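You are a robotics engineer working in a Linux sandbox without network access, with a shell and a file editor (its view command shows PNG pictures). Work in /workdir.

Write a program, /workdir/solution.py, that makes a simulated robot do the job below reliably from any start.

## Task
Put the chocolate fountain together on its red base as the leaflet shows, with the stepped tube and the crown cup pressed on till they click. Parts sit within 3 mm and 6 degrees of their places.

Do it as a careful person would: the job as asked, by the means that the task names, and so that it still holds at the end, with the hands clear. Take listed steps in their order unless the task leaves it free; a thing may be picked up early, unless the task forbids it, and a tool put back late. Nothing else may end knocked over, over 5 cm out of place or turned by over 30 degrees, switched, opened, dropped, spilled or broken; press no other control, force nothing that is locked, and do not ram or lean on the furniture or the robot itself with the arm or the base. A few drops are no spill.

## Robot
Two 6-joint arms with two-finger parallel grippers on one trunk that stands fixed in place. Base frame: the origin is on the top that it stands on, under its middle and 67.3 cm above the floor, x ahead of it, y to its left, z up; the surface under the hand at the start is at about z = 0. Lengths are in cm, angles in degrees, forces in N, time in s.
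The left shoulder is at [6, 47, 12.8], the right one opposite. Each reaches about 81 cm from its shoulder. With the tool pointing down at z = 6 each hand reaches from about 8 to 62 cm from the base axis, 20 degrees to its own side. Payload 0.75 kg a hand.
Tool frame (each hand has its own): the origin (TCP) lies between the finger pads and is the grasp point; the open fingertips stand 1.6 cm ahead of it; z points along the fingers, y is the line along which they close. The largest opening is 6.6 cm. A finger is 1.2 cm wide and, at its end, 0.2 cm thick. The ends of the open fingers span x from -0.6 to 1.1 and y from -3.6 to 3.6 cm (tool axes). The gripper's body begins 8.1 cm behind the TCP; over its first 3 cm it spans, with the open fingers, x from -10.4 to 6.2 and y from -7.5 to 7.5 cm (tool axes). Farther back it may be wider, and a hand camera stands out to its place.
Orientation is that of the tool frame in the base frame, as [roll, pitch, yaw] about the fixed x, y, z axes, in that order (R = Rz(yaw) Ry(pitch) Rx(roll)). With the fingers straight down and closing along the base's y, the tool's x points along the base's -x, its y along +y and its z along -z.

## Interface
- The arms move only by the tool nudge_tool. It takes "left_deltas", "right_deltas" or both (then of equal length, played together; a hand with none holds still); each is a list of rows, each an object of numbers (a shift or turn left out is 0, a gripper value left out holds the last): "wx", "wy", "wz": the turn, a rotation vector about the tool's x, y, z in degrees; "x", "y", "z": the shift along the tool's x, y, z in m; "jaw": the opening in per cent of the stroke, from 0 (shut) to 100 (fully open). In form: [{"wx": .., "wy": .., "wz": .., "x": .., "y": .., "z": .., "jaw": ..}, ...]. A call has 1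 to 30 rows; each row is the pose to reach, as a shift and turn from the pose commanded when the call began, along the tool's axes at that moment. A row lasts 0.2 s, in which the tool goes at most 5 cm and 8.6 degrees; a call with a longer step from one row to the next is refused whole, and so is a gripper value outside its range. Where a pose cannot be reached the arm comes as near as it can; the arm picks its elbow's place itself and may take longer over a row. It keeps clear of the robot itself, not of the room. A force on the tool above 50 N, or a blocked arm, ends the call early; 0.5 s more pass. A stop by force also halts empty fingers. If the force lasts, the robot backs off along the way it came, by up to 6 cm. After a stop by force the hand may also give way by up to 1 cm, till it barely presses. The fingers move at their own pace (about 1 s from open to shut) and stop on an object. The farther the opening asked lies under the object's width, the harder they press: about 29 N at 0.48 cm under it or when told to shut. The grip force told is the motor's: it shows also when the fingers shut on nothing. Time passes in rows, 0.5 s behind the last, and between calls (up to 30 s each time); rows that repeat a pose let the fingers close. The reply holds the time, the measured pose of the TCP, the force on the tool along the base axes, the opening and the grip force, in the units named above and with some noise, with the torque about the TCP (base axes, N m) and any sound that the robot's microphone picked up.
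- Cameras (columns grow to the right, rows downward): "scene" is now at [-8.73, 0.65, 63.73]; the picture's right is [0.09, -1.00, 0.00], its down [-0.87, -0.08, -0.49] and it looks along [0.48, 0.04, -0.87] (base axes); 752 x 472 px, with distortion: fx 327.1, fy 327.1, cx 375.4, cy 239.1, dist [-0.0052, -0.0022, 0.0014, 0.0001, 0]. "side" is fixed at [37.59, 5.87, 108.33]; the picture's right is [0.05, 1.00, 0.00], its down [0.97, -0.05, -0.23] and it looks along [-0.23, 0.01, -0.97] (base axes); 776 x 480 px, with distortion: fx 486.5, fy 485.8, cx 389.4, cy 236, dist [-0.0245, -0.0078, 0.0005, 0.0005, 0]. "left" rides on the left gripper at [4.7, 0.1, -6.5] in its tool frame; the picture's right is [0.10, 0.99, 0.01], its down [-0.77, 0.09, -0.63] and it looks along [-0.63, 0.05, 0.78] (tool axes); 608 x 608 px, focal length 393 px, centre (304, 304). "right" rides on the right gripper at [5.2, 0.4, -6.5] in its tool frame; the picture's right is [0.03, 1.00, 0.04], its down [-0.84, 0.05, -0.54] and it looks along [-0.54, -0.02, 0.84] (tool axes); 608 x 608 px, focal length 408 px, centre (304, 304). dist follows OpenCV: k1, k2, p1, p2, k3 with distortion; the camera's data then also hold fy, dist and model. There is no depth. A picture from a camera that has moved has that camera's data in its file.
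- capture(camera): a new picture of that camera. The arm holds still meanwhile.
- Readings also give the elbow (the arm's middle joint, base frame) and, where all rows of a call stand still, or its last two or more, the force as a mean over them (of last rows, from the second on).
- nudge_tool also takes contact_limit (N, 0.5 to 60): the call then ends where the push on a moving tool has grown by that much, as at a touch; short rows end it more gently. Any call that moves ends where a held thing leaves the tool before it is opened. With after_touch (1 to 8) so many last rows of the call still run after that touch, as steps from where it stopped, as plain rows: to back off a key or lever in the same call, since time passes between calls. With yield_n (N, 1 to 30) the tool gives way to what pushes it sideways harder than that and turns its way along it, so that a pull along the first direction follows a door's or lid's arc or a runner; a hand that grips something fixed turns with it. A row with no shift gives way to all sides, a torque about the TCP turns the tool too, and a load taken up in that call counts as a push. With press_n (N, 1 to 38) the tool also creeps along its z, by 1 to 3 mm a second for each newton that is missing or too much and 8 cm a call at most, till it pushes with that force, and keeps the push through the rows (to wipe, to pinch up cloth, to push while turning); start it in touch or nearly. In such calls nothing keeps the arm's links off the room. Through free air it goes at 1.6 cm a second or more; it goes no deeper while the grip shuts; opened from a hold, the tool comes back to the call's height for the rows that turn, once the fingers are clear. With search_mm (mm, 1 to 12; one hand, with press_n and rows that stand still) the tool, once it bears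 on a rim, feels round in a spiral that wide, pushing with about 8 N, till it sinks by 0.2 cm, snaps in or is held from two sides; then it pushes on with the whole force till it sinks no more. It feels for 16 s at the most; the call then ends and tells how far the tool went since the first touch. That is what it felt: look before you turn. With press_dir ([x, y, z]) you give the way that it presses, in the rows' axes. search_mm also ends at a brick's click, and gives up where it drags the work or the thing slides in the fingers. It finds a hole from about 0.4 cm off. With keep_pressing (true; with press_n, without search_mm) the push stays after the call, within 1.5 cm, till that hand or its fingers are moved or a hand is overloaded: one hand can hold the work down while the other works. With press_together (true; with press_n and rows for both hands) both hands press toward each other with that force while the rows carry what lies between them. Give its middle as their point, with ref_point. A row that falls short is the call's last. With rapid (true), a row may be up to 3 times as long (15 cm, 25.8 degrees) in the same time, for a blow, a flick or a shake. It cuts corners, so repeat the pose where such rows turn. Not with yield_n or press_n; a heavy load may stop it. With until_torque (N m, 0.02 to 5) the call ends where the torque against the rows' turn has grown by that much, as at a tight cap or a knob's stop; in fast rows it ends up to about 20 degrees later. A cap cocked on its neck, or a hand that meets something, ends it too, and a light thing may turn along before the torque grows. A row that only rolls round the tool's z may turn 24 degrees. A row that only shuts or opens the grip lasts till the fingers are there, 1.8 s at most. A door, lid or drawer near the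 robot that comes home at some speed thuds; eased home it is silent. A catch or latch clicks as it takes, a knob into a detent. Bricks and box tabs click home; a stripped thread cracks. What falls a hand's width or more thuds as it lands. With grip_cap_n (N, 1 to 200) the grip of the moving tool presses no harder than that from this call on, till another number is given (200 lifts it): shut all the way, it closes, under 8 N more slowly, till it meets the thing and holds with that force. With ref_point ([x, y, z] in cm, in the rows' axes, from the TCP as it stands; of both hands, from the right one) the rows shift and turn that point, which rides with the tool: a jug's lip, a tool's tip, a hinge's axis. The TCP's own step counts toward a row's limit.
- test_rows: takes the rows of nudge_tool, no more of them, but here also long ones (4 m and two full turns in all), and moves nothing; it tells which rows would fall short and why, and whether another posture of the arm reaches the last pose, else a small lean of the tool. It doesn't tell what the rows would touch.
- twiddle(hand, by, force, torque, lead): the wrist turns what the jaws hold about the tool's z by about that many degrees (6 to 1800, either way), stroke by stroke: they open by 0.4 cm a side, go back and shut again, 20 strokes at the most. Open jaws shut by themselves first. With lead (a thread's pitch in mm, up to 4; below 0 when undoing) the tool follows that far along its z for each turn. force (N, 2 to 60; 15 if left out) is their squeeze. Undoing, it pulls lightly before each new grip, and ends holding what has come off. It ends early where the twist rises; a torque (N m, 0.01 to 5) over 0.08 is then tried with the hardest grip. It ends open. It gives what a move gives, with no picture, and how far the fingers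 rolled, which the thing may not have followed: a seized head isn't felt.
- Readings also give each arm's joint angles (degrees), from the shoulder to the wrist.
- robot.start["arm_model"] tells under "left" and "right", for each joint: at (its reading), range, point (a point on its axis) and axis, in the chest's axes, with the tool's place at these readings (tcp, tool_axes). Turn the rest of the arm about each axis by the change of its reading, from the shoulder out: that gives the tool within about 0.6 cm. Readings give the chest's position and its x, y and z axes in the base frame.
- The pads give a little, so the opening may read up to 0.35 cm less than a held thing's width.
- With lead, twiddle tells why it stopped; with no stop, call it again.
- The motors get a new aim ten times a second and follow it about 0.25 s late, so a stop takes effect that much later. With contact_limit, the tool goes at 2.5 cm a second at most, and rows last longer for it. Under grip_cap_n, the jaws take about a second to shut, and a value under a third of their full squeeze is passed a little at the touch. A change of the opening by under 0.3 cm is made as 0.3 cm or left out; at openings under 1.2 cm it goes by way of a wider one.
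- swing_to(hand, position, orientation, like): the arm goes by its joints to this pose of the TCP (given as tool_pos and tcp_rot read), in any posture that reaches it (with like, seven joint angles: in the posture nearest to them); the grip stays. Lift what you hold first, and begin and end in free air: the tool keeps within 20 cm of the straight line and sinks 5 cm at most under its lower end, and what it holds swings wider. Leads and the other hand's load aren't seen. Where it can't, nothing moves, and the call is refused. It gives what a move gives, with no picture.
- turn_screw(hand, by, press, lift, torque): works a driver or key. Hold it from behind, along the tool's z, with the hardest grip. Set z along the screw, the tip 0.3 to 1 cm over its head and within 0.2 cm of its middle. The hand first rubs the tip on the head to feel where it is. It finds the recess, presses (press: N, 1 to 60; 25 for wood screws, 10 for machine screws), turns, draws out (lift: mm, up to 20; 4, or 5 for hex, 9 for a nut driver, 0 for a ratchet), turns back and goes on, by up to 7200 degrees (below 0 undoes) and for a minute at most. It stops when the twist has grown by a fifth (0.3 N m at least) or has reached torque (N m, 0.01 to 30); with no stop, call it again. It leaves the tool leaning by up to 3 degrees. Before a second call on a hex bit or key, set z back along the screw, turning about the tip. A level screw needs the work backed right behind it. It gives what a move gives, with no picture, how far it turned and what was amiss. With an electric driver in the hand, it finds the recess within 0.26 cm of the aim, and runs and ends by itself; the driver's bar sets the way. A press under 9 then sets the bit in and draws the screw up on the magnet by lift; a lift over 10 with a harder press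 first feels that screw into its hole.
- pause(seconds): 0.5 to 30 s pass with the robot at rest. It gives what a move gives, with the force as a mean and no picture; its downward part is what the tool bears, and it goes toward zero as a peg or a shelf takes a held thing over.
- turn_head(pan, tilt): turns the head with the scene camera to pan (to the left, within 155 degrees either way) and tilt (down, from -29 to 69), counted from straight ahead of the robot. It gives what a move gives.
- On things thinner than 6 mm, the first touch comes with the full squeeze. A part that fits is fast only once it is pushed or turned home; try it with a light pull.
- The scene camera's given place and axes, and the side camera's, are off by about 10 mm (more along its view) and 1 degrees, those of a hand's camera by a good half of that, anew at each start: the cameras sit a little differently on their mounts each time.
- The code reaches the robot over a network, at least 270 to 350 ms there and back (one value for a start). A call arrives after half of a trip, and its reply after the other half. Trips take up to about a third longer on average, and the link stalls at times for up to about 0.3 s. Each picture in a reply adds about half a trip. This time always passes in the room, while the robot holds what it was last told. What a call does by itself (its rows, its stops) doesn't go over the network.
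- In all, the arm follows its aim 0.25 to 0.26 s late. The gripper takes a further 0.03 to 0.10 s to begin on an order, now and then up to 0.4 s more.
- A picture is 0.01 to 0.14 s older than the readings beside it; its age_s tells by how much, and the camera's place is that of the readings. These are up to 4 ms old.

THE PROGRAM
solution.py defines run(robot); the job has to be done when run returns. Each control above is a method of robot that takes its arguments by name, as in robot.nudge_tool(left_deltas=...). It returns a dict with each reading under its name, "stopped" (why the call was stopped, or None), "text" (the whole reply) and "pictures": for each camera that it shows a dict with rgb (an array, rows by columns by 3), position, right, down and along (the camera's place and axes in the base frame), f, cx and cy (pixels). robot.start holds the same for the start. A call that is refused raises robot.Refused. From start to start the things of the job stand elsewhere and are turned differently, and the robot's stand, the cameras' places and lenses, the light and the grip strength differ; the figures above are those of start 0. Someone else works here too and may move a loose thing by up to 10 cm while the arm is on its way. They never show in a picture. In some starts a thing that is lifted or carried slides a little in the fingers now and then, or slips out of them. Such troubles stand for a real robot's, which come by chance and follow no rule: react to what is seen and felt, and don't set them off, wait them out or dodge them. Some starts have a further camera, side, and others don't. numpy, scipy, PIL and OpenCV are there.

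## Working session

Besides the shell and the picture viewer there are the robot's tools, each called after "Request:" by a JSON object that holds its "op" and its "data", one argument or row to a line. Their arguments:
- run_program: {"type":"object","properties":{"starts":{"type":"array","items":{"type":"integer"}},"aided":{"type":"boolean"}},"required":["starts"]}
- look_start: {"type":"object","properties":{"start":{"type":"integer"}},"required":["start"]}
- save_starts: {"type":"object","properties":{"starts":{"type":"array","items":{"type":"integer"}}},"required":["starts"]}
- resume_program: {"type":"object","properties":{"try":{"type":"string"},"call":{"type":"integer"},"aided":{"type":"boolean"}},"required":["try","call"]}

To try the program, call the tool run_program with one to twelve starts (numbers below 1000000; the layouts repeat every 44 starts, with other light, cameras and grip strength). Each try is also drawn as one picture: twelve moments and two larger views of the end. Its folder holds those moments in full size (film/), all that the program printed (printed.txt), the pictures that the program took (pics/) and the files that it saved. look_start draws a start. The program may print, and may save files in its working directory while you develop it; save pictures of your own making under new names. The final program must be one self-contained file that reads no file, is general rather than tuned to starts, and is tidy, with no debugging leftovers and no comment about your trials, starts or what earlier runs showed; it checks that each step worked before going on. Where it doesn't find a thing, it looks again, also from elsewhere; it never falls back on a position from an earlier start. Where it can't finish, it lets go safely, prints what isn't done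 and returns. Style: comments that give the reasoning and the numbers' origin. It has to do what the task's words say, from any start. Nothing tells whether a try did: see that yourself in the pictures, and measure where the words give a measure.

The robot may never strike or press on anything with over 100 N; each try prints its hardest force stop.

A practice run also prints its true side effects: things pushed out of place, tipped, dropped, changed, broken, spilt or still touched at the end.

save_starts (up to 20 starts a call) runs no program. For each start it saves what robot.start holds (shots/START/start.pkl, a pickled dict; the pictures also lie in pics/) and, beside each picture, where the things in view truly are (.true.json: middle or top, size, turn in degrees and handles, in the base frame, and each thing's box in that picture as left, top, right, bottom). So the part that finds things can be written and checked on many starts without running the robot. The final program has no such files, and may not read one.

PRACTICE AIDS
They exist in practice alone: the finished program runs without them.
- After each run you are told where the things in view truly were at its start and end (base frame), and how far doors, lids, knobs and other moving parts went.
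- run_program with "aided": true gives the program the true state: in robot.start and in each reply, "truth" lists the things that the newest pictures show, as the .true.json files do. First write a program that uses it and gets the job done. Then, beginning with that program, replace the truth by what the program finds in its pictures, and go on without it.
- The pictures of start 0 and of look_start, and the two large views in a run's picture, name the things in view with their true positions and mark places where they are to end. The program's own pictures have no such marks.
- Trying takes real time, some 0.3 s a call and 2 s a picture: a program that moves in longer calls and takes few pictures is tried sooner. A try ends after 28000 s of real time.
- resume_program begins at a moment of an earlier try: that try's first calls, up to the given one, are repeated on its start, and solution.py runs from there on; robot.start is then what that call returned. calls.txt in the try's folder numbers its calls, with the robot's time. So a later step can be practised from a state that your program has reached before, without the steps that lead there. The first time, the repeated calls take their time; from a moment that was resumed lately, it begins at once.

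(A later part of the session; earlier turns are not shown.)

```bash
cd /workdir && wc -l src/*.py dev/*.py && cat src/a_head.py src/b_shapes.py
```

```text
   143 src/a_head.py
   143 src/b_shapes.py
   117 src/c_belief.py
   205 src/d_vision.py
   195 src/e_arm.py
   133 src/f_room.py
   143 src/g_cell.py
   163 src/h_survey.py
   116 src/i_plan.py
   105 src/j_scout.py
    15 dev/aid.py
    11 dev/cal.py
     9 dev/common.py
    20 dev/crops.py
    23 dev/data.py
     8 dev/ed.py
    10 dev/err.py
    27 dev/err2.py
    43 dev/ex1.py
    33 dev/ex2.py
    14 dev/ex3.py
    37 dev/exlib.py
    19 dev/feas.py
    59 dev/fingers.py
    29 dev/harness.py
    32 dev/kin.py
    25 dev/kin0.py
    22 dev/lag.py
     5 dev/load.py
    11 dev/mont.py
   147 dev/old_job.py
    96 dev/prof.py
    56 dev/replay.py
    38 dev/run0.py
    14 dev/run1.py
    17 dev/run2.py
    41 dev/shapefit.py
    13 dev/stats.py
    13 dev/t1.py
    10 dev/t10.py
     8 dev/t11.py
    10 dev/t12.py
    19 dev/t13.py
     8 dev/t14.py
    17 dev/t15.py
    10 dev/t2.py
    10 dev/t3.py
     9 dev/t4.py
    10 dev/t5.py
    40 dev/t6.py
    25 dev/t7.py
    14 dev/t8.py
    11 dev/t9.py
    68 dev/vis0.py
    22 dev/x1.py
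  2641 total
"""Puts the chocolate fountain together on its red base.

The parts fit with about half a millimetre of play, while the arms and cameras are read a centimetre and
some degrees wrong. So one Kalman filter holds all that is unknown (the faults of arms and cameras, the size
of the set, the place of each part), and every picture corrects it by matching the parts' outlines to its edges.
Each part is picked up, measured in the fingers, threaded down over the tower and checked where it sits.

Lengths are in cm, joint angles in degrees, small corrections in radians; poses are 4 x 4 matrices.
"""
from collections import namedtuple
from copy import copy
from itertools import product

import cv2
import numpy as np
from numpy.linalg import inv, norm
from scipy import ndimage
from scipy.spatial import cKDTree
from scipy.spatial.transform import Rotation

X, Y, Z = 0, 1, 2
UP = np.array([0.0, 0.0, 1.0])


class Trouble(Exception):
    """A step did not work out; the message tells what was seen or felt."""


# ---------------------------------------------------------------------------------------------- geometry

def shift(offset):
    offset = np.asarray(offset, float)
    pose = np.tile(np.eye(4), offset.shape[:-1] + (1, 1))
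    pose[..., :3, 3] = offset
    return pose


def lift(height):
    return shift(np.multiply.outer(height, UP))


def turn(axis, degrees):
    angle = np.radians(degrees)
    i, j = (axis + 1) % 3, (axis + 2) % 3
    pose = np.tile(np.eye(4), np.shape(angle) + (1, 1))
    pose[..., i, i] = pose[..., j, j] = np.cos(angle)
    pose[..., j, i] = np.sin(angle)
    pose[..., i, j] = -np.sin(angle)
    return pose


def rigid(six):
    """The pose for a shift (first three numbers) and a rotation vector (last three)."""
    pose = np.eye(4)
    pose[:3, :3] = cv2.Rodrigues(np.array(six[3:], float))[0]
    pose[:3, 3] = six[:3]
    return pose


def six_of(pose):
    return np.r_[pose[:3, 3], Rotation.from_matrix(pose[:3, :3]).as_rotvec()]


def apply(pose, points):
    """Points (n, 3) or one point, moved by a pose or by a stack of poses."""
    points = np.asarray(points, float)
    moved = np.atleast_2d(points) @ np.swapaxes(pose[..., :3, :3], -1, -2) + pose[..., None, :3, 3]
    return moved if points.ndim > 1 else moved[..., 0, :]


def lean(pose):
    """The angle between a pose's z and the vertical."""
    return np.degrees(np.arccos(np.clip(pose[..., 2, 2], -1, 1)))


def bearing(vector):
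    return np.degrees(np.arctan2(vector[..., Y], vector[..., X]))


def ring(radius, height, count):
    angle = np.arange(count) * 2 * np.pi / count
    return np.c_[radius * np.cos(angle), radius * np.sin(angle), np.full(count, height)]


# -------------------------------------------------------------------------------------------- kinematics

# From robot.start["arm_model"], with the upper arm upright and the forearm level: the shoulder's place, the
# way to the elbow, and the lengths from elbow to wrist and from wrist to TCP.
SHOULDER = {"left": np.array([6.0, 47.0, 12.8]), "right": np.array([6.0, -47.0, 12.8])}
UPPER_ARM = np.array([5.955, 0.0, 30.0])
FOREARM, HAND = 30.0, 19.97
JOINT_AXES = (Z, Y, Y, X, Y, X)
JOINT_LOW = np.array([-175.0, -104, -88, -175, -105, -175])
JOINT_HIGH = np.array([175.0, 70, 88, 175, 126, 175])
SWEEP = np.array([1, 1, 0.9, 0.35, 0.5, 0.3])  # about how far the hand goes for a degree of each joint
FLANGE = shift([HAND, 0, 0]) @ turn(Y, 90)
# The robot counts the elbow from 90 degrees, and the left arm's three rolling joints the other way round.
JOINT_ZERO = np.array([0.0, 0, 90, 0, 0, 0])
JOINT_SIGN = {"left": np.array([-1.0, 1, 1, -1, 1, -1]), "right": np.ones(6)}


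def links(side, joints):
    """The pose of each link in the one before it."""
    none = np.zeros(3)
    offsets = (SHOULDER[side], none, UPPER_ARM, [FOREARM, 0, 0], none, none)
    return [shift(offset) @ turn(axis, joints[..., i]) for i, (offset, axis) in enumerate(zip(offsets, JOINT_AXES))]


def skeleton(side, joints):
    """The elbow's place and the tool's pose, as the robot would read them."""
    waist, upper, fore, roll, bend, wrist = links(side, joints)
    elbow = waist @ upper @ fore
    return elbow[..., :3, 3], elbow @ roll @ bend @ wrist @ FLANGE


def forward(side, joints):
    return skeleton(side, joints)[1]


def inverse(side, tool, bend):
    """Joint angles for tool poses, with the wrist bent to the side `bend` (1 or -1); NaN beyond reach."""
    wrist = tool @ inv(FLANGE)
    span = wrist[..., :3, 3] - SHOULDER[side]
    reach, upper = norm(span, axis=-1), norm(UPPER_ARM)
    crook = np.arctan2(UPPER_ARM[X], UPPER_ARM[Z])
    with np.errstate(invalid="ignore"):
        at_shoulder = np.arccos((upper ** 2 + reach ** 2 - FOREARM ** 2) / (2 * upper * reach))
        at_elbow = np.arccos((upper ** 2 + FOREARM ** 2 - reach ** 2) / (2 * upper * FOREARM))
    waist = bearing(span)
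    shoulder = np.degrees(np.arccos(span[..., Z] / reach) - at_shoulder - crook)
    elbow = np.degrees(np.pi / 2 - at_elbow + crook)
    rest = turn(Y, -shoulder - elbow) @ turn(Z, -waist) @ wrist
    roll = np.arctan2(bend * rest[..., 1, 0], -bend * rest[..., 2, 0])
    pitch = bend * np.arccos(np.clip(rest[..., 0, 0], -1, 1))
    twist = np.arctan2(bend * rest[..., 0, 1], bend * rest[..., 0, 2])
    return np.stack([waist, shoulder, elbow, *np.degrees([roll, pitch, twist])], -1)


def leeway(joints):
    """Degrees left to the nearest end stop; negative where the posture is impossible."""
    return np.nan_to_num(np.minimum(joints - JOINT_LOW, JOINT_HIGH - joints).min(-1), nan=-99)


# ------------------------------------------------------------------------------------------------ shapes

class Lathe:
    """A solid of revolution. The profile runs up the outside and down the inside, in rows of radius, height
    and how plainly that corner shows as an edge, from 0 to 1."""

    def __init__(self, profile):
        profile = np.array(profile, float)
        self.start, self.sharp = profile[:, :2], profile[:, 2]
        self.run = np.roll(self.start, -1, 0) - self.start
        self.radius, self.height = self.start.max(0)
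        self.skin = np.vstack([ring(r, z, int(8 * r) + 3) for start, run in zip(self.start, self.run)
                               for r, z in np.linspace(start, start + run, int(norm(run)) + 1, endpoint=False)])

    def lines(self, eye, step):
        """Points and tangents, about `step` apart, on the corners and on the outline as seen from `eye`."""
        points, tangents = [], []
        for (r, z), (dr, dz), sharp in zip(self.start, self.run, self.sharp):
            if sharp:
                circle = ring(r, z, int(sharp * np.clip(2 * np.pi * r / step, 10, 80)))
                points.append(circle)
                tangents.append(circle[:, [Y, X, Z]] * [-1 / r, 1 / r, 0])
            if dz > 0.05:
                # A cone's outline lies where its tangent plane passes through the eye.
                cosine = (r + (eye[Z] - z) * dr / dz) / max(norm(eye[:2]), 1e-6)
                if abs(cosine) < 0.95:
                    length = np.hypot(dr, dz)
                    count = int(np.clip(length / step, 1, 30))
                    for angle in np.arctan2(eye[Y], eye[X]) + np.arccos(cosine) * np.array([1, -1]):
                        out = np.array([np.cos(angle), np.sin(angle), 0])
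                        along = dr * out + dz * UP
                        points.append(r * out + z * UP + np.outer((np.arange(count) + 0.5) / count, along))
                        tangents.append(np.tile(along / length, (count, 1)))
        return np.vstack(points), np.vstack(tangents)

    def hides(self, eye, points):
        """Which points have this solid between themselves and the eye."""
        ray = eye - points
        length = norm(ray, axis=1, keepdims=True)
        ray = ray / length
        (r, z), (dr, dz) = self.start.T, self.run.T
        r = r - 0.004 * np.sign(dz)  # a hair thinner, so that an outline does not hide itself
        dz = np.where(abs(dz) < 1e-4, 1e-4, dz)
        r_here, r_rate = r + dr / dz * (points[:, 2:] - z), dr / dz * ray[:, 2:]
        a = (ray[:, :2] ** 2).sum(1, keepdims=True) - r_rate ** 2
        b = (ray[:, :2] * points[:, :2]).sum(1, keepdims=True) - r_here * r_rate
        c = (points[:, :2] ** 2).sum(1, keepdims=True) - r_here ** 2
        square = b * b - a * c
        hidden = np.zeros(len(points), bool)
        for sign in (1, -1):
            far = (sign * np.sqrt(np.maximum(square, 0)) - b) / (a + 1e-12)
            share = (points[:, 2:] + far * ray[:, 2:] - z) / dz
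            hidden |= ((square > 0) & (far > 0.06) & (far < length) & (share >= 0) & (share <= 1)).any(1)
        return hidden


class Screw(Lathe):
    """A lathe with a right-handed flight round it."""

    def __init__(self, profile, radius, foot, pitch, turns, thickness):
        super().__init__(profile)
        self.radius, self.foot, self.pitch, self.turns, self.thickness = radius, foot, pitch, turns, thickness
        self.skin = np.vstack([self.skin, self.flight(8)])

    def flight(self, per_turn):
        way = np.linspace(0, self.turns, per_turn * self.turns)
        angle = 2 * np.pi * way
        return np.c_[self.radius * np.cos(angle), self.radius * np.sin(angle), self.foot + self.pitch * way]

    def lines(self, eye, step):
        points, tangents = super().lines(eye, step)
        rim = self.flight(int(np.clip(5 / step, 10, 30)))
        along = np.gradient(rim, axis=0)
        # Of the rim's upper and lower corner, the one that stands out against the background is the edge.
        normal = np.cross(along, eye - rim)
        rim[:, Z] += self.thickness / 2 * np.tanh(4 * (normal * rim)[:, :2].sum(1) / (normal[:, Z] + 1e-9))
        return np.vstack([points, rim]), np.vstack([tangents, along / norm(along, axis=1, keepdims=True)])

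    def hides(self, eye, points):
        ray = eye - points
        nearest = -(ray * points)[:, :2].sum(1) / (ray * ray)[:, :2].sum(1)
        share = nearest + np.linspace(-1, 1, 11)[:, None] * self.radius / norm(ray[:, :2], axis=1)
        path = points + np.maximum(share, 0.15 / norm(ray, axis=1))[..., None] * ray
        way = (path[..., Z] - self.foot) / self.pitch
        storey = np.floor(way - np.unwrap(bearing(path), period=360, axis=0) / 360)
        inside = (norm(path[..., :2], axis=-1) < self.radius) & (way > 0) & (way < self.turns)
        return super().hides(eye, points) | ((storey[1:] != storey[:-1]) & inside[1:] & inside[:-1]).any(0)


def tier(radius, height, knee, bore):
    """The three tiers share one make: a two-sloped skirt under a collar 1.28 high and 0.39 thick."""
    return Lathe([(radius, 0, 1), (*knee, 0), (bore + 0.39, height - 1.28, 1), (bore + 0.39, height, 1),
                  (bore, height, 1), (bore, height - 1.54, 1), (knee[0] - 0.2, knee[1] - 0.2, 0), (radius - 0.3, 0, 0)])


BASE, BASIN, AUGER, WIDE, LARGE = "base", "basin", "auger", "wide tube", "large tier"
STEPPED, MIDDLE, SMALL, CROWN, GUIDE = "stepped tube", "middle tier", "small tier", "crown cup", "auger guide"

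# The product's proportions, measured in close-up pictures. A set is made to one factor in width and one in
# height, both about 0.93, which the filter finds.
SHAPES = {
    BASE: Lathe([(7.6, 0, 0), (7.6, 0.9, 0), (8.2, 0.9, 1), (7.45, 6.2, 0), (7.37, 6.35, 1), (1.19, 6.77, 1),
                 (1.19, 8.09, 0), (0.95, 8.4, 1), (0.38, 8.4, 0), (0.38, 10.1, 0), (0, 10.1, 0), (0, 0, 0)]),
    BASIN: Lathe([(6.0, 0, 1), (8.6, 2.99, 1), (8.6, 4.6, 1), (8.27, 4.6, 1), (8.27, 3.17, 1), (5.88, 0.28, 1),
                  (1.52, 0.28, 1), (1.52, 1.6, 1), (1.23, 1.6, 1), (1.23, 0, 1)]),
    AUGER: Screw([(1.05, 0, 1), (1.05, 2.2, 1), (0.39, 2.5, 0), (0.39, 9, 0), (0.39, 15.8, 0), (0.39, 18.45, 0),
                  (0.2, 18.8, 1), (0, 18.8, 0), (0, 0, 0)], radius=1.12, foot=2.4, pitch=1.9, turns=7, thickness=0.14),
    WIDE: Lathe([(2.7, 0, 1), (2.7, 0.25, 1), (1.95, 0.6, 1), (1.95, 6.4, 0), (2.4, 7.0, 1), (1.95, 7.0, 1),
                 (1.95, 9.2, 1), (1.72, 9.2, 1), (1.72, 8.0, 0), (1.58, 8.0, 0), (1.58, 0, 0)]),
    LARGE: tier(5.8, 3.8, (4.52, 1.87), 2.04),
    STEPPED: Lathe([(1.48, 0, 1), (1.63, 0.25, 0), (1.63, 1.0, 0), (2.02, 1.0, 0.6), (2.02, 3.2, 0.3), (1.82, 3.2, 0),
                    (1.82, 7.0, 0.3), (1.63, 7.0, 0), (1.63, 10.0, 0), (1.53, 10.2, 1), (1.3, 10.2, 1), (1.3, 0, 1)]),
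    MIDDLE: tier(4.7, 3.5, (3.67, 1.62), 1.85),
    SMALL: tier(3.7, 3.2, (3.05, 1.47), 1.66),
    CROWN: Lathe([(2.0, 0, 1), (2.0, 0.93, 0), (2.6, 1.79, 0), (2.6, 2.8, 1), (2.27, 2.8, 1), (2.27, 2.0, 0),
                  (1.8, 1.2, 0), (1.3, 1.2, 1), (1.3, 1.0, 1), (1.65, 1.0, 0), (1.65, 0, 0)]),
    GUIDE: Lathe([(0.86, 0, 1), (0.86, 2.57, 0), (1.06, 2.77, 0), (1.06, 4.0, 0), (0.93, 4.2, 1), (0, 4.2, 0),
                  (0, 0, 0)]),
}

# The edges of the finger at +y that its camera sees, in tool axes, with y counted from half the opening: from
# its back to the tip, across the tip, and back along the inner face.
FINGER_EDGE = np.array([[1.612, 1.91, -2.5], [0.791, 0.043, 1.663], [-0.208, 0, 1.57], [-2.158, 0.524, -4.0]])


def box(low, high):
    return np.array([[x, y, z] for x in (low[X], high[X]) for y in (low[Y], high[Y]) for z in (low[Z], high[Z])], float)


def on_both_fingers(points, opening):
    points = np.asarray(points) + [0, opening / 2, 0]
    return [points, points * [1, -1, 1]]


def hand_blocks(opening):
    """Convex pieces that cover a hand, in tool axes: the two fingers' blades and roots, then its body."""
    blade = np.vstack([FINGER_EDGE, [[-0.2, 0.2, 1.6], [-1.7, 1.9, -2.5], [1.7, 0.4, -2.5]]])
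    root = np.vstack([box([-1.7, 0.4, -2.5], [1.6, 1.9, -2.5]), box([-2.6, 0.55, -5.5], [2.6, 2.7, -4.2])])
    body = [box([-2.3, -7.5, -9.5], [2.3, 7.5, -5.5]), box([-3, -3.5, -22], [3, 3.5, -9]),
            box([-10.4, -2.4, -13], [-2, 2.4, -8]), box([2, -0.9, -8], [6.2, 0.9, -6])]
    return on_both_fingers(blade, opening) + on_both_fingers(root, opening), body
```

```bash
cd /workdir && cat src/c_belief.py src/d_vision.py
```

```text
# ------------------------------------------------------------------------------------------------ belief

class Belief:
    """Mean and covariance of all unknowns. A pose is described by a chain: a list of fixed matrices and of
    slices of six unknowns, each of which stands for a small shift and turn at that place of the chain."""

    def __init__(self):
        self.mean, self.cov = np.zeros(0), np.zeros((0, 0))
        self.size = self.add([0.06, 0.05])
        self.mean[self.size] = 0.93
        self.table = self.add([0, 0, 0.7, 0, 0, 0])

    def add(self, spread):
        block = slice(len(self.mean), len(self.mean) + len(spread))
        self.mean, self.cov = np.pad(self.mean, (0, len(spread))), np.pad(self.cov, (0, len(spread)))
        self.loosen(block, spread)
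        return block

    def drop_from(self, index):
        self.mean, self.cov = self.mean[:index], self.cov[:index, :index]

    def loosen(self, block, spread):
        self.cov[block, block] += np.diag(np.square(spread))

    def renew(self, block, spread, keep=0.0):
        """Forgets a block, all but the share `keep`."""
        self.mean[block] *= keep
        self.cov[block, :] *= keep
        self.cov[:, block] *= keep
        self.loosen(block, np.multiply(spread, np.sqrt(1 - keep ** 2)))

    def pose(self, chain, mean=None):
        return self.trace(chain, self.mean if mean is None else mean)[0]

    @staticmethod
    def trace(chain, mean):
        """A chain's pose, and its frame at each of its blocks."""
        pose, stops = np.eye(4), []
        for item in chain:
            if isinstance(item, slice):
                pose = pose @ rigid(mean[item])
                stops.append((item, pose))
            else:
                pose = pose @ item
        return pose, stops

    def relative(self, chain, viewer, mean):
        """The pose of `chain` in the frame of `viewer`, and how the unknowns shift it, turn it (both in its own
        axes) and size it: a matrix of eight rows."""
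        (pose, stops), (origin, viewer_stops) = self.trace(chain, mean), self.trace(viewer, mean)
        slopes, back = np.zeros((8, len(mean))), inv(pose)
        for sign, group in ((1, stops), (-1, viewer_stops)):
            for block, frame in group:
                local = back @ frame
                axes, (x, y, z) = local[:3, :3], local[:3, 3]
                slopes[:3, block] += sign * np.hstack([axes, np.array([[0, -z, y], [z, 0, -x], [-y, x, 0]]) @ axes])
                slopes[3:6, block.start + 3:block.stop] += sign * axes
        slopes[6:, self.size] = np.eye(2)
        return inv(origin) @ pose, slopes

    def stretch(self, mean=None):
        width, height = (self.mean if mean is None else mean)[self.size]
        return np.diag([width, width, height, 1.0])

    def corrected(self, slopes, weight, pull):
        """Mean and covariance after a measurement, given as information (weight, pull) on slopes @ change."""
        cross = self.cov @ slopes.T
        gain = cross @ inv(np.eye(len(pull)) + weight @ slopes @ cross)
        cov = self.cov - gain @ weight @ cross.T
        return self.mean + gain @ pull, (cov + cov.T) / 2


class Part:
    """A piece of the fountain: on the table, in a hand or on the tower."""

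    def __init__(self, name, belief):
        self.name, self.shape, self.belief = name, SHAPES[name], belief
        # The share of its outline that has to lie on edges. The cream auger and the mirroring tube are faint.
        self.match = 0.3 if name in (AUGER, STEPPED) else 0.42
        self.spins = range(0, 360, 60) if name == AUGER else [0]  # the turns about its axis that look different
        self.lean = 90 if name == STEPPED else 0  # how it most likely rests
        self.block = belief.add(np.zeros(6))
        self.support = self.anchor = self.tail = None

    def put(self, support, anchor, spread, tail=np.eye(4)):
        """Takes the part to be at anchor @ tail on its support (a part, an arm, or None for the table), give or
        take `spread` in the anchor's axes."""
        self.support, self.anchor, self.tail = support, anchor, tail
        self.belief.renew(self.block, spread)

    def forget(self):
        self.support = self.anchor = None

    @property
    def known(self):
        return self.anchor is not None

    def chain(self):
        return (self.support.chain() if self.support else [self.belief.table]) + [self.anchor, self.block, self.tail]

    @property
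    def pose(self):
        return self.belief.pose(self.chain())

    @property
    def skin(self):
        return apply(self.pose @ self.belief.stretch(), self.shape.skin)

    @property
    def radius(self):
        return self.shape.radius * self.belief.stretch()[X, X]

    @property
    def height(self):
        return self.shape.height * self.belief.stretch()[Z, Z]


# ------------------------------------------------------------------------------------------------ vision

EDGE_NOISE = 0.7  # pixels by which one edge point strays
OUTLINE_NOISE = 0.4  # pixels by which light and shade shift a whole outline
EDGE_COUNT = 30  # the points of one outline share their errors, so they count as this many at most


def blur(image, sigma):
    return cv2.GaussianBlur(image, (0, 0), sigma)


class View:
    """A picture, the chain of its camera, and maps of its edges."""

    def __init__(self, picture, chain):
        self.rgb, self.chain = picture["rgb"].astype(np.float32), chain
        self.focal = np.array([picture["f"], picture.get("fy", picture["f"])])
        self.centre = np.array([picture["cx"], picture["cy"]]) - 0.5
        self.dist = picture.get("dist")
        self.clear = np.zeros(self.rgb.shape[:2], np.uint8)
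        self.clear[4:-4, 4:-4] = 1
        # Contrast is counted relative to brightness, and against a floor that rises with the picture's grain.
        smooth = blur(self.rgb, 0.8)
        level = blur(self.rgb, 2.0) + 25
        dx, dy = (cv2.Sobel(smooth, -1, *order) / (8 * level) for order in ((1, 0), (0, 1)))
        xx, yy, xy = (blur(product.mean(2), 0.6) for product in (dx * dx, dy * dy, dx * dy))
        slope = np.sqrt(xx + yy)
        self.floor = 0.005 + np.percentile(slope[::4, ::4], 30)
        ridge = np.maximum(slope - 0.8 * blur(slope, 2.5), 0) ** 2
        strength = ridge / (ridge + (0.5 * self.floor) ** 2)
        # An edge's direction is kept as a complex number of twice its angle, which is blind to its sign.
        self.field = strength * (xx - yy + 2j * xy) / (xx + yy + 1e-9)
        self.soft_field = blur(self.field.real, 0.9) + 1j * blur(self.field.imag, 0.9)

    def pixels(self, points):
        """Projects points that are given in the camera's frame."""
        flat = points[..., :2] / np.maximum(points[..., 2:], 0.3)
        if self.dist is not None:
            k1, k2, p1, p2, k3 = self.dist
            r2 = np.minimum((flat * flat).sum(-1, keepdims=True), 3)
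            flat = flat * (1 + r2 * (k1 + r2 * (k2 + r2 * k3)) + 2 * (flat @ [p2, p1])[..., None]) + r2 * [p2, p1]
        return flat * self.focal + self.centre

    def project(self, solid, points, tangents):
        """Pixels and unit normals of a shape's edge points; `solid` leads from the shape to the camera."""
        pixels = self.pixels(apply(solid, points))
        along = self.pixels(apply(solid, points + 0.01 * tangents)) - pixels
        return pixels, along[..., ::-1] * [1, -1] / (norm(along, axis=-1, keepdims=True) + 1e-12)

    @staticmethod
    def at(image, pixels):
        column = np.clip(pixels[..., 0] + 0.5, 0, image.shape[1] - 1).astype(int)
        row = np.clip(pixels[..., 1] + 0.5, 0, image.shape[0] - 1).astype(int)
        return image[row, column]

    def agreement(self, field, pixels, normals):
        """Near 1 on an edge that runs the expected way, and 0 on average elsewhere."""
        return (self.at(field, pixels) * ((normals[..., 0] - 1j * normals[..., 1]) ** 2).astype(np.complex64)).real

    def cover(self, corners):
        """Marks as hidden what lies behind a convex block, given in the camera's frame."""
        if corners[:, Z].max() > 1:
            hull = cv2.convexHull(np.clip(self.pixels(corners), -5000, 5000).astype(np.int32))
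            cv2.fillConvexPoly(self.clear, hull, 0)
            cv2.polylines(self.clear, [hull], True, 0, 7)

    def offsets(self, pixels, normals, slack):
        """For each point, the way along its normal to the edge within about `slack` pixels, and a weight."""
        steps = np.arange(-2 * round(3 * slack + 3), 2 * round(3 * slack + 3) + 1) / 2
        sideways = np.arange(-2, 3)[:, None, None] * (normals[:, ::-1] * [1, -1])[:, None, None]
        grid = pixels[:, None, None] + steps[:, None] * normals[:, None, None] + sideways
        cut = cv2.remap(self.rgb, grid.reshape(len(pixels), -1, 2).astype(np.float32), None, cv2.INTER_LINEAR,
                        borderMode=cv2.BORDER_REPLICATE).reshape(len(pixels), 5, -1, 3).mean(1)
        change = ndimage.gaussian_filter1d(cut, 1.3, 1, order=1) / (cut.mean(1, keepdims=True) + 25)
        slope = 2 * np.sqrt((change ** 2).mean(2))
        ridge = np.maximum(slope - 0.6 * ndimage.gaussian_filter1d(slope, 5, 1), 0)[:, 1:-1] ** 2
        before, here, after = slope[:, :-2], slope[:, 1:-1], slope[:, 2:]
        peak = (here > before) & (here >= after)
        place = steps[1:-1] + peak * 0.25 * (before - after) / np.minimum(before - 2 * here + after, -1e-9)
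        vote = peak * ridge / (ridge + self.floor ** 2) * np.exp(-0.5 * (place / slack) ** 2)
        total = vote.sum(1)
        return (vote * place).sum(1) / (total + 1e-9), total / (total + 0.25)

    def motion(self, pose, stretch, points):
        """How edge points move in the picture as their shape is shifted, turned and sized: (n, 2, 8)."""
        local = points * np.diag(stretch)[:3]
        nudges = [*np.eye(3), *(np.cross(axis, local) for axis in np.eye(3)), points * [1, 1, 0], points * UP]
        pixels = self.pixels(apply(pose, local))
        return np.stack([self.pixels(apply(pose, local + 1e-4 * nudge)) - pixels for nudge in nudges], -1) / 1e-4


def camera_pose(picture):
    pose = shift(picture["position"])
    pose[:3, :3] = Rotation.from_matrix(np.c_[picture["right"], picture["down"], picture["along"]]).as_matrix()
    return pose


def best_guess(view, pixels, normals, motion, cov):
    """The change within `cov` that lays most of an outline on edges, found by narrowing random trials."""
    values, vectors = np.linalg.eigh(cov)
    root = vectors * np.sqrt(np.maximum(values, 0))
    every = max(1, len(pixels) // 90)
    pixels, normals, motion = pixels[::every], normals[::every], motion[::every]
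    _, reach, modes = np.linalg.svd((motion @ root).reshape(-1, len(cov)) / np.sqrt(len(pixels)), full_matrices=False)
    if reach[0] < 0.6:
        return np.zeros(len(cov))
    modes, reach = root @ modes[reach > 0.3].T, reach[reach > 0.3]
    effect = (motion @ modes).reshape(-1, len(reach)).T.astype(np.float32)
    dice = np.random.default_rng(0)
    trials = 1.2 * dice.standard_normal((int(np.clip(300 * reach[0], 500, 5000)), len(reach)))
    for step in (4, 3, 2, 1.4, 1, 0.6, 0):
        moved = pixels.astype(np.float32) + (trials.astype(np.float32) @ effect).reshape(len(trials), -1, 2)
        score = view.agreement(view.soft_field, moved, normals).mean(1) - 0.006 * (trials ** 2).sum(1)
        best = trials[np.argsort(-score)[:20]]
        scatter = dice.standard_normal((480, len(reach))) * np.minimum(step / reach, 0.2 * step)
        trials = np.vstack([best, np.tile(best, (24, 1)) + scatter])
    return modes @ trials[0]


class Fit:
    """A part's outline matched to one picture. `score` is the share of it that lies on edges (None if too little
    of it is in sight); `accept` passes what the match tells on to the belief."""

    def __init__(self, view, part, others):
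        self.view, self.part, self.others, self.belief = view, part, others, part.belief
        self.mean, self.cov, self.score = self.belief.mean, self.belief.cov, None
        if not self.draw():
            return
        cross = self.cov @ self.slopes.T
        prior = self.slopes @ cross
        guess = best_guess(view, self.pixels, self.normals, self.motion, prior)
        self.mean = self.mean + cross @ np.linalg.lstsq(prior, guess, rcond=1e-10)[0]
        for slack in (1.5, 1.2, 1.0, 0.8, 0.8, 0.8):
            if not self.draw(anew=slack > 1):
                return
            self.refine(slack)
        self.draw(anew=False)
        self.score = float(view.agreement(view.field, self.pixels, self.normals).mean())

    def draw(self, anew=True):
        belief, view, shape = self.belief, self.view, self.part.shape
        pose, self.slopes = belief.relative(self.part.chain(), view.chain, self.mean)
        stretch = belief.stretch(self.mean)
        if anew:
            eye = inv(pose @ stretch)[:3, 3]
            four_pixels = 4 * norm(eye - UP * shape.height / 2) / view.focal[0]
            points, tangents = shape.lines(eye, min(four_pixels, shape.radius / 6))
            in_camera = apply(pose @ stretch, points)
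            shown = (in_camera[:, Z] > 2) & (view.at(view.clear, view.pixels(in_camera)) > 0)
            facing = ~shape.hides(eye, points)
            shown &= facing
            camera = belief.pose(view.chain, self.mean)
            for other in self.others:
                into = inv(belief.pose(other.chain(), self.mean) @ stretch) @ camera
                shown[shown] = ~other.shape.hides(into[:3, 3], apply(into, in_camera[shown]))
            if shown.sum() < max(14, 0.25 * facing.sum()):
                return False
            self.points, self.tangents = points[shown], tangents[shown]
        self.pixels, self.normals = view.project(pose @ stretch, self.points, self.tangents)
        self.motion = view.motion(pose, stretch, self.points)
        return True

    def refine(self, slack):
        offset, trust = self.view.offsets(self.pixels, self.normals, slack)
        rows = np.einsum("nij,ni->nj", self.motion, self.normals)
        trust *= min(1, EDGE_COUNT / max(trust.sum(), 1)) / EDGE_NOISE ** 2
        weighted, shared = rows.T * trust, self.normals.T * trust
        weighted -= weighted @ self.normals @ inv(shared @ self.normals + np.eye(2) / OUTLINE_NOISE ** 2) @ shared
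        so_far = rows @ self.slopes @ (self.mean - self.belief.mean)
        self.mean, self.cov = self.belief.corrected(self.slopes, weighted @ rows, weighted @ (offset + so_far))

    @property
    def good(self):
        return self.score is not None and self.score > self.part.match

    def accept(self):
        self.belief.mean, self.belief.cov = self.mean, self.cov


def true_mount(view, mount, opening):
    """Where a hand's camera really sits, from the outline of its fingers; also how well that outline matched."""
    points, tangents = [], []
    for corners in on_both_fingers(FINGER_EDGE, opening):
        for first, last, count in zip(corners, corners[1:], (24, 10, 30)):
            points.append(np.linspace(first, last, count + 2)[1:-1])
            tangents.append(np.tile(last - first, (count, 1)))
    points, tangents = np.vstack(points), np.vstack(tangents)
    spread = np.array([0.45, 0.45, 0.7, 0.007, 0.007, 0.007])  # the stated error of a hand camera's data
    # The fingers are nearly black, so a first, coarse match goes to the outline of all that is dark.
    bright = blur(view.rgb.max(2), 1.2)
    dark = cv2.morphologyEx(np.uint8(bright < 0.42 * np.percentile(bright, 70)), cv2.MORPH_OPEN, np.ones((5, 5)))
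    stencil = View({"rgb": blur(np.dstack([200.0 * dark] * 3), 1), "f": view.focal[0], "cx": view.centre[0] + 0.5,
                    "cy": view.centre[1] + 0.5}, None)
    fault = np.zeros(6)
    for slack in (25, 18, 12, 8, 5, 3, 2, 1.5, 1, 0.8, 0.8, 0.8):
        pixels, normals = view.project(inv(mount @ rigid(fault)), points, tangents)
        offset, trust = (stencil if slack > 2 else view).offsets(pixels, normals, slack)
        inside = view.at(stencil.clear, pixels)
        moved = [view.pixels(apply(inv(mount @ rigid(fault + 1e-5 * axis)), points)) for axis in np.eye(6)]
        rows = ((np.array(moved) - pixels) * normals).sum(-1) / 1e-5
        weighted = rows * trust * inside / min(slack, 5) ** 2
        fault += np.linalg.solve(weighted @ rows.T + np.diag(spread ** -2), weighted @ offset - fault / spread ** 2)
    return mount @ rigid(fault), (trust * inside).sum() / inside.sum()
```

```bash
cd /workdir && cat src/e_arm.py src/f_room.py
```

```text
# -------------------------------------------------------------------------------------------------- arms

STROKE = 6.65  # opening at 100 per cent
SLOP = [0.03] * 3 + [0.0012] * 3  # what the faults of the links leave unexplained at the tool
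CREEP = [0.03, 0.06, 0.03, 0.008, 0.02, 0.01]  # by how much a part shifts and turns in the fingers in one move


class Arm:
    """One arm: where its tool truly is, and moves that allow for the friction in its joints."""

    def __init__(self, robot, side, belief, readings):
        self.robot, self.side, self.belief, self.readings = robot, side, belief, readings
        # The arm's foot stands some millimetres off; each joint's zero is off, the wrist's by degrees.
        self.faults = []
        for axis, zero in zip(JOINT_AXES, (0.7, 0.5, 0.6, 2.0, 2.0, 2.0)):
            spread = np.array([0.05] * 3 + [0.001] * 3 if self.faults else [0.35, 0.35, 0.15, 0.003, 0.003, 0])
            spread[3 + axis] = np.radians(zero)
            self.faults.append(belief.add(spread))
        self.slop = belief.add(SLOP)
        self.mount_fault = belief.add([0.02] * 3 + [0.002] * 3)
        self.joints = self.read_joints()
        self.mount = inv(forward(side, self.joints)) @ camera_pose(readings["pictures"][side])
        self.aim = self.joints.copy()
        self.stick = np.zeros(6)  # where each joint's aim lies in its band of friction, from -1 to 1
        self.grip = None  # the grip in which it holds a part
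        self.heard_snap = False

    def read(self, name):
        return np.array(self.readings[f"{self.side}_{name}"], float)

    @property
    def opening(self):
        return float(self.read("opening"))

    @property
    def held(self):
        return self.grip and self.grip.part

    def read_joints(self):
        """The joint angles, worked out from the tool's pose, which is read more finely than they are."""
        rough = (np.delete(self.read("joint angles"), 2) - JOINT_ZERO) * JOINT_SIGN[self.side]
        tool = shift(self.read("tool_pos"))
        tool[:3, :3] = Rotation.from_euler("xyz", self.read("tcp_rot"), degrees=True).as_matrix()
        fine = inverse(self.side, tool, np.copysign(1, rough[4]))
        return fine if abs(fine - rough).max() < 2 else rough

    def chain(self, joints=None):
        parts = links(self.side, self.joints if joints is None else joints)
        return [item for pair in zip(parts, self.faults) for item in pair] + [FLANGE, self.slop]

    def camera_chain(self):
        return self.chain() + [self.mount_fault, self.mount]

    @property
    def pose(self):
        return self.belief.pose(self.chain())

    @property
    def posture(self):
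        """The true joint angles."""
        zeros = [self.belief.mean[block][3 + axis] for block, axis in zip(self.faults, JOINT_AXES)]
        return self.joints + np.degrees(zeros)

    @property
    def load(self):
        """Balls that cover what the hand holds, in tool axes."""
        return moved_balls(inv(self.pose) @ self.held.pose, part_balls(self.held)) if self.held else None

    def solve(self, tool, near):
        """Joint angles like `near` that truly bring the tool to a pose."""
        joints = near
        for _ in range(4):
            fault = inv(self.belief.pose(self.chain(joints))) @ forward(self.side, joints)
            joints = inverse(self.side, tool @ fault, np.copysign(1, near[4]))
            if np.isnan(joints).any():
                break
        if leeway(joints) < 0.5:
            raise Trouble(f"the {self.side} arm does not reach there")
        return joints

    def friction(self, joints):
        """How far each joint sags from its aim, and how far the aim has to lead for it to move. Both were
        measured in slow steps up and down; the shoulder's grow with the torque that it bears."""
        elbow, tool = skeleton(self.side, np.r_[0, joints[1:]])
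        out = np.array([elbow[X], (tool @ inv(FLANGE))[X, 3], tool[X, 3]]) - SHOULDER[self.side][X]
        torque = out @ [0.117, 0.112, 0.039]
        return (np.array([0, 0.08 + 0.113 * torque, 0.48, 0, 0.12, 0]),
                np.array([0.11, 0.3 + 0.055 * abs(torque), 0.45, 0.2, 0.28, 0.2]))

    def note(self, reply):
        self.readings.update(reply)
        before, self.joints = self.joints, self.read_joints()
        self.belief.renew(self.slop, SLOP, keep=np.exp(-norm(self.joints - before) / 60))
        self.heard_snap |= any(sound in str(reply.get("heard")) for sound in ("snap", "click"))
        if reply["stopped"]:
            self.aim, self.stick = self.joints.copy(), np.zeros(6)
        if self.held:
            part = self.held
            self.belief.loosen(part.block, CREEP)
            if "left the tool" in str(reply["stopped"]) or self.opening < 0.4 * self.grip.width:
                self.grip = None
                part.forget()
                raise Trouble(f"the {part.name} has left the fingers")
        if reply["stopped"]:
            raise Trouble(f"the {self.side} arm was stopped: {reply['stopped']}")

    def send(self, aims, opening=None, **options):
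        """Plays a list of joint aims as rows; steps too long for a row (5 cm, 8.6 degrees) are halved."""
        waiting, aims = list(aims), [self.aim]
        while waiting:
            step = six_of(inv(forward(self.side, aims[-1])) @ forward(self.side, waiting[0]))
            if norm(step[:3]) > 4.8 or np.degrees(norm(step[3:])) > 8.3:
                waiting.insert(0, (aims[-1] + waiting[0]) / 2)
            else:
                aims.append(waiting.pop(0))
        for first in range(1, len(aims), 30):
            batch, rows = aims[first:first + 30], []
            for aim in batch:
                step = six_of(inv(forward(self.side, self.aim)) @ forward(self.side, aim))
                values = np.r_[step[:3] / 100, np.degrees(step[3:])].tolist()
                rows.append(dict(zip(("x", "y", "z", "wx", "wy", "wz"), values)))
                if opening is not None:
                    rows[-1]["jaw"] = float(np.clip(100 * opening / STROKE, 0, 100))
            try:
                reply = self.robot.nudge_tool(**{f"{self.side}_deltas": rows}, **options)
            except self.robot.Refused as refusal:
                raise Trouble(f"the {self.side} arm refused a move: {refusal}") from None
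            self.aim = batch[-1].copy()
            self.note(reply)

    def set_jaws(self, opening, **options):
        self.send([self.aim], opening, **options)

    def follow(self, path):
        """Leads the joints through a list of angles. Each aim runs ahead by the joint's friction; on a change of
        direction only most of the band is crossed, since falling short is mended more easily than overshooting."""
        sag, band = self.friction(self.joints)
        lead = self.aim - self.joints + sag - 0.8 * self.stick * band
        start, last, stick, aims = self.joints, self.joints, self.stick, []
        for joints in path:
            stick = np.where(abs(joints - last) > 0.04, np.sign(joints - last), stick)
            sag, band = self.friction(joints)
            aims.append(joints + lead - sag + 0.8 * stick * band)
            last = joints
        pushed = np.clip(self.stick + (aims[-1] - self.aim) / (0.8 * band), -1, 1)
        self.send(aims)
        self.stick = np.where(abs(self.joints - start) > 0.04, stick, pushed)

    def sweep(self, route, pace):
        """Goes from posture to posture by the joints, in rows of about `pace` cm, setting off and ending gently."""
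        path = []
        for first, last in zip([self.joints] + route, route):
            count = int(norm((last - first) * SWEEP) / pace) + 1
            path += [first + (last - first) * share for share in np.r_[(np.arange(count) + 0.5) / count, 1]]
        self.follow(path)

    def line(self, tool, pace):
        """Joint angles along the straight way to a pose, `pace` cm (or 2 * pace degrees) apart."""
        start = self.pose
        way = six_of(inv(start) @ tool)
        count = int(max(norm(way[:3]), np.degrees(norm(way[3:])) / 2) / pace) + 1
        path = [self.joints]
        for share in np.arange(1, count + 1) / count:
            path.append(self.solve(start @ rigid(way * share), path[-1]))
        return path[1:]

    def glide(self, tool, pace=2.0):
        self.follow(self.line(tool, pace))

    def settle(self, tool, within, point=np.zeros(3), tries=6):
        """Corrects until a point of the tool is `within` its place sideways, and within twice that in height."""
        for _ in range(tries):
            miss = apply(self.pose, point) - apply(tool, point)
            if norm(miss * [1, 1, 0.5]) < within:
                break
            self.glide(tool, 0.8)

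    def push_down(self, force):
        """Presses straight down for three seconds."""
        try:
            self.send([self.aim] * 15, press_n=force, press_dir=(-self.pose[Z, :3]).tolist())
        finally:
            self.aim = self.joints - self.friction(self.joints)[0]

    def relax(self):
        """Takes all push off the tool, so that nothing springs away when the fingers open."""
        self.send([self.joints - self.friction(self.joints)[0]])
        self.stick = np.zeros(6)

    def let_go(self, opening, back):
        self.grip = None
        self.set_jaws(opening)
        self.glide(self.pose @ lift(-back), 1.0)


# ---------------------------------------------------------------------------------------------- free room

# Balls that cover a hand, as x, y, z in tool axes and radius. A finger's y counts from half the opening.
HAND_BALLS = np.array([[0, 0, -16, 4], [0, 0, -12, 4], [-4, 0, -11, 3], [-8, 0, -10.7, 3], [-9.5, 0, -12.5, 3],
                       [3.5, 0, -8.5, 1.5], [5.2, 0, -7, 1.4], *([0, y, -8.2, 2.8] for y in (-5.4, -1.8, 1.8, 5.4))])
FINGER_BALLS = np.array([[0.3, 0.6, 0, 0.3], [0, 1.1, -2.4, 1.5], [0, 1.6, -4.6, 2.2]])
# The camera's pole leans back from the origin to the head; each arm has a turret and a box behind it.
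FIXED_BALLS = np.vstack([
    np.linspace([0, 0, 4, 3.5], [-15, 0, 60, 2.5], 16), [[0, 0, 0, 6.5], [-13, 0, 65, 8]],
    *(np.array([[0, 0, -9, 9.5], [0, 0, -1, 7.5], [-13, 0, -10, 8.5]]) + [*at, 0] for at in SHOULDER.values())])
FEET = [box([-16, y - 13, 0], [18, y + 13, 1.5]) for _, y, _ in SHOULDER.values()]  # of the arms, and of the pole
FEET.append(np.vstack([ring(9, 0, 12), ring(7.5, 9, 12)]))
PARKED = np.array([0.0, -30, -5, 0, 100, 0])  # drawn back and high, out of the other arm's way

Ways = namedtuple("Ways", "ease index postures")


def balls_between(first, last, count, radius):
    centres = np.moveaxis(np.linspace(first, last, count), 0, -2)
    return np.concatenate([centres, np.full(centres.shape[:-1] + (1,), radius)], -1)


def moved_balls(pose, balls):
    centres = apply(pose, balls[:, :3])
    return np.concatenate([centres, np.broadcast_to(balls[:, 3:], centres.shape[:-1] + (1,))], -1)


def part_balls(part):
    """Balls that cover a part, in its own frame."""
    if part.radius < 2.9:
        return balls_between(UP * part.radius / 2, UP * (part.height - part.radius / 2), 7, part.radius)
    thick = part.height / 2
    return np.c_[ring(part.radius - 0.7 * thick, thick, 12), np.full(12, 1.1 * thick)]


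def arm_balls(side, joints, opening, load=None):
    """Balls that cover the upper arm, the forearm and the hand with its load."""
    elbow, tool = skeleton(side, joints)
    fingers = FINGER_BALLS + [0, opening / 2, 0, 0]
    hand = np.vstack([HAND_BALLS, fingers, fingers * [1, -1, 1, 1]] + ([] if load is None else [load]))
    waist, upper = links(side, joints)[:2]
    return (moved_balls(waist @ upper, balls_between(0 * UP, UPPER_ARM[Z] * UP, 6, 5.5)),
            balls_between(elbow, apply(tool, -HAND * UP), 7, 3.8), moved_balls(tool, hand))


def gap(balls, others):
    """The least distance between two sets of balls."""
    one, two = balls[..., :3], others[..., :3]
    square = (one ** 2).sum(-1)[..., None] + (two ** 2).sum(-1)[..., None, :] - 2 * one @ np.swapaxes(two, -1, -2)
    return (np.sqrt(np.maximum(square, 0)) - balls[..., 3:] - others[..., None, :, 3]).min((-1, -2))


class Room:
    """All that an arm must keep clear of: the table, points on things, and balls on the rest of the robot."""

    FAR = 6.0  # distances beyond this are all the same to the planner

    def __init__(self, side, table, points, balls):
        self.side, self.table, self.tree = side, table, cKDTree(points)
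        self.balls = np.vstack([FIXED_BALLS, balls])

    def clearance(self, joints, opening, load=None):
        upper, fore, hand = arm_balls(self.side, joints, opening, load)
        own = np.concatenate([fore, hand], -2)
        things = self.tree.query(own[..., :3], eps=0.05, distance_upper_bound=self.FAR + 4)[0]
        things = (np.minimum(things, own[..., Z] - self.table + 0.5) - own[..., 3]).min(-1)
        itself = gap(hand, np.concatenate([upper, fore[..., :5, :]], -2)) + 1.5
        return np.minimum(np.minimum(things, self.FAR), np.minimum(gap(own, self.balls), itself))

    def ease(self, joints, opening, load=None):
        """How well an arm works in a posture, from 0 (not at all) to 1: it should be clear of things, off its
        end stops, and straight neither in the wrist nor in the elbow, where small moves need large turns."""
        ease = np.nan_to_num(np.minimum((abs(joints[..., 4]) - 8) / 25, (joints[..., 2] + 68) / 25), nan=-1)
        ease = np.clip(np.minimum(ease, (leeway(joints) - 4) / 15), 0, 1)
        possible = ease > 0
        if possible.any():
            ease[possible] *= np.clip(self.clearance(joints[possible], opening, load) / 2, 0, 1) ** 0.5
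        return ease

    def rate(self, ways, opening, liking=1.0):
        """Rates ways (a stack of lists of tool poses), each with the wrist bent to either side; gives those
        that can be gone, the easiest first."""
        joints = np.array([inverse(self.side, ways, bend) for bend in (1, -1)])
        smooth = np.nan_to_num(abs(np.diff(joints, axis=2)), nan=999).max((2, 3), initial=0) < 50
        joints[~smooth] = np.nan
        untwisted = 1 - 0.1 * np.nan_to_num(abs(joints[:, :, 0, 3:]).sum(-1)) / 360
        ease = self.ease(joints, opening).min(-1) * untwisted * liking
        bend, index = np.unravel_index(np.argsort(-ease, None)[:(ease > 0).sum()], ease.shape)
        return Ways(ease[bend, index], index, joints[bend, index])

    def route(self, start, goal, opening, load=None):
        """Postures by which the arm gets from start to goal, with as much air round it as can be had."""
        ends = self.clearance(np.array([start, goal]), opening, load)

        def clear(first, last):
            way = np.linspace(first, last, int(abs((last - first) * SWEEP).max() / 2.5) + 2)
            # Close to an end that has little air itself, less is asked for.
            away = abs(way[:, None] - [start, goal]).max(-1)
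            return (self.clearance(way, opening, load) > np.minimum((ends - 0.5 + away / 15).min(-1), air)).all()

        for air in (4, 2.5, 1.5):
            route = connect(start, goal, clear)
            if route:
                return route
        raise Trouble(f"the {self.side} arm finds no free way")


def connect(start, goal, clear):
    """Grows random branches from both postures until two of them can be joined; None if that doesn't happen."""
    if clear(start, goal):
        return [start, goal]
    dice = np.random.default_rng(0)
    trees = [[start]], [[goal]]
    for scatter in np.geomspace(1.5, 35, 300):
        via = start + np.clip(dice.uniform(-0.3, 1.3), 0, 1) * (goal - start)
        # Drawing the arm back and up is the likeliest way round things; the wrist keeps the hand's slope.
        drawn = dice.uniform(0, min(scatter / 8, 1)) * (PARKED - via)[1:3]
        via = via + np.r_[0, drawn, 0, -drawn.sum() * np.cos(np.radians(via[3])), 0] + scatter * dice.standard_normal(6)
        via = np.clip(via, [-170, -50, -66, -170, -100, -170], JOINT_HIGH - 5)
        if abs(via[4]) < 5 or apply(forward("left", np.r_[0, via[1:]]), -HAND * UP)[X] < SHOULDER["left"][X] + 6:
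            continue  # a straight wrist, or one right over the shoulder, leaves the posture undefined
        joined = []
        for tree in trees:
            for branch in sorted(tree, key=lambda way: norm((way[-1] - via) * SWEEP) + 20 * len(way))[:2]:
                if clear(branch[-1], via):
                    tree.append(branch + [via])
                    joined.append(branch)
                    break
        if len(joined) == 2:
            return joined[0] + [via] + joined[1][::-1]
    return None
```

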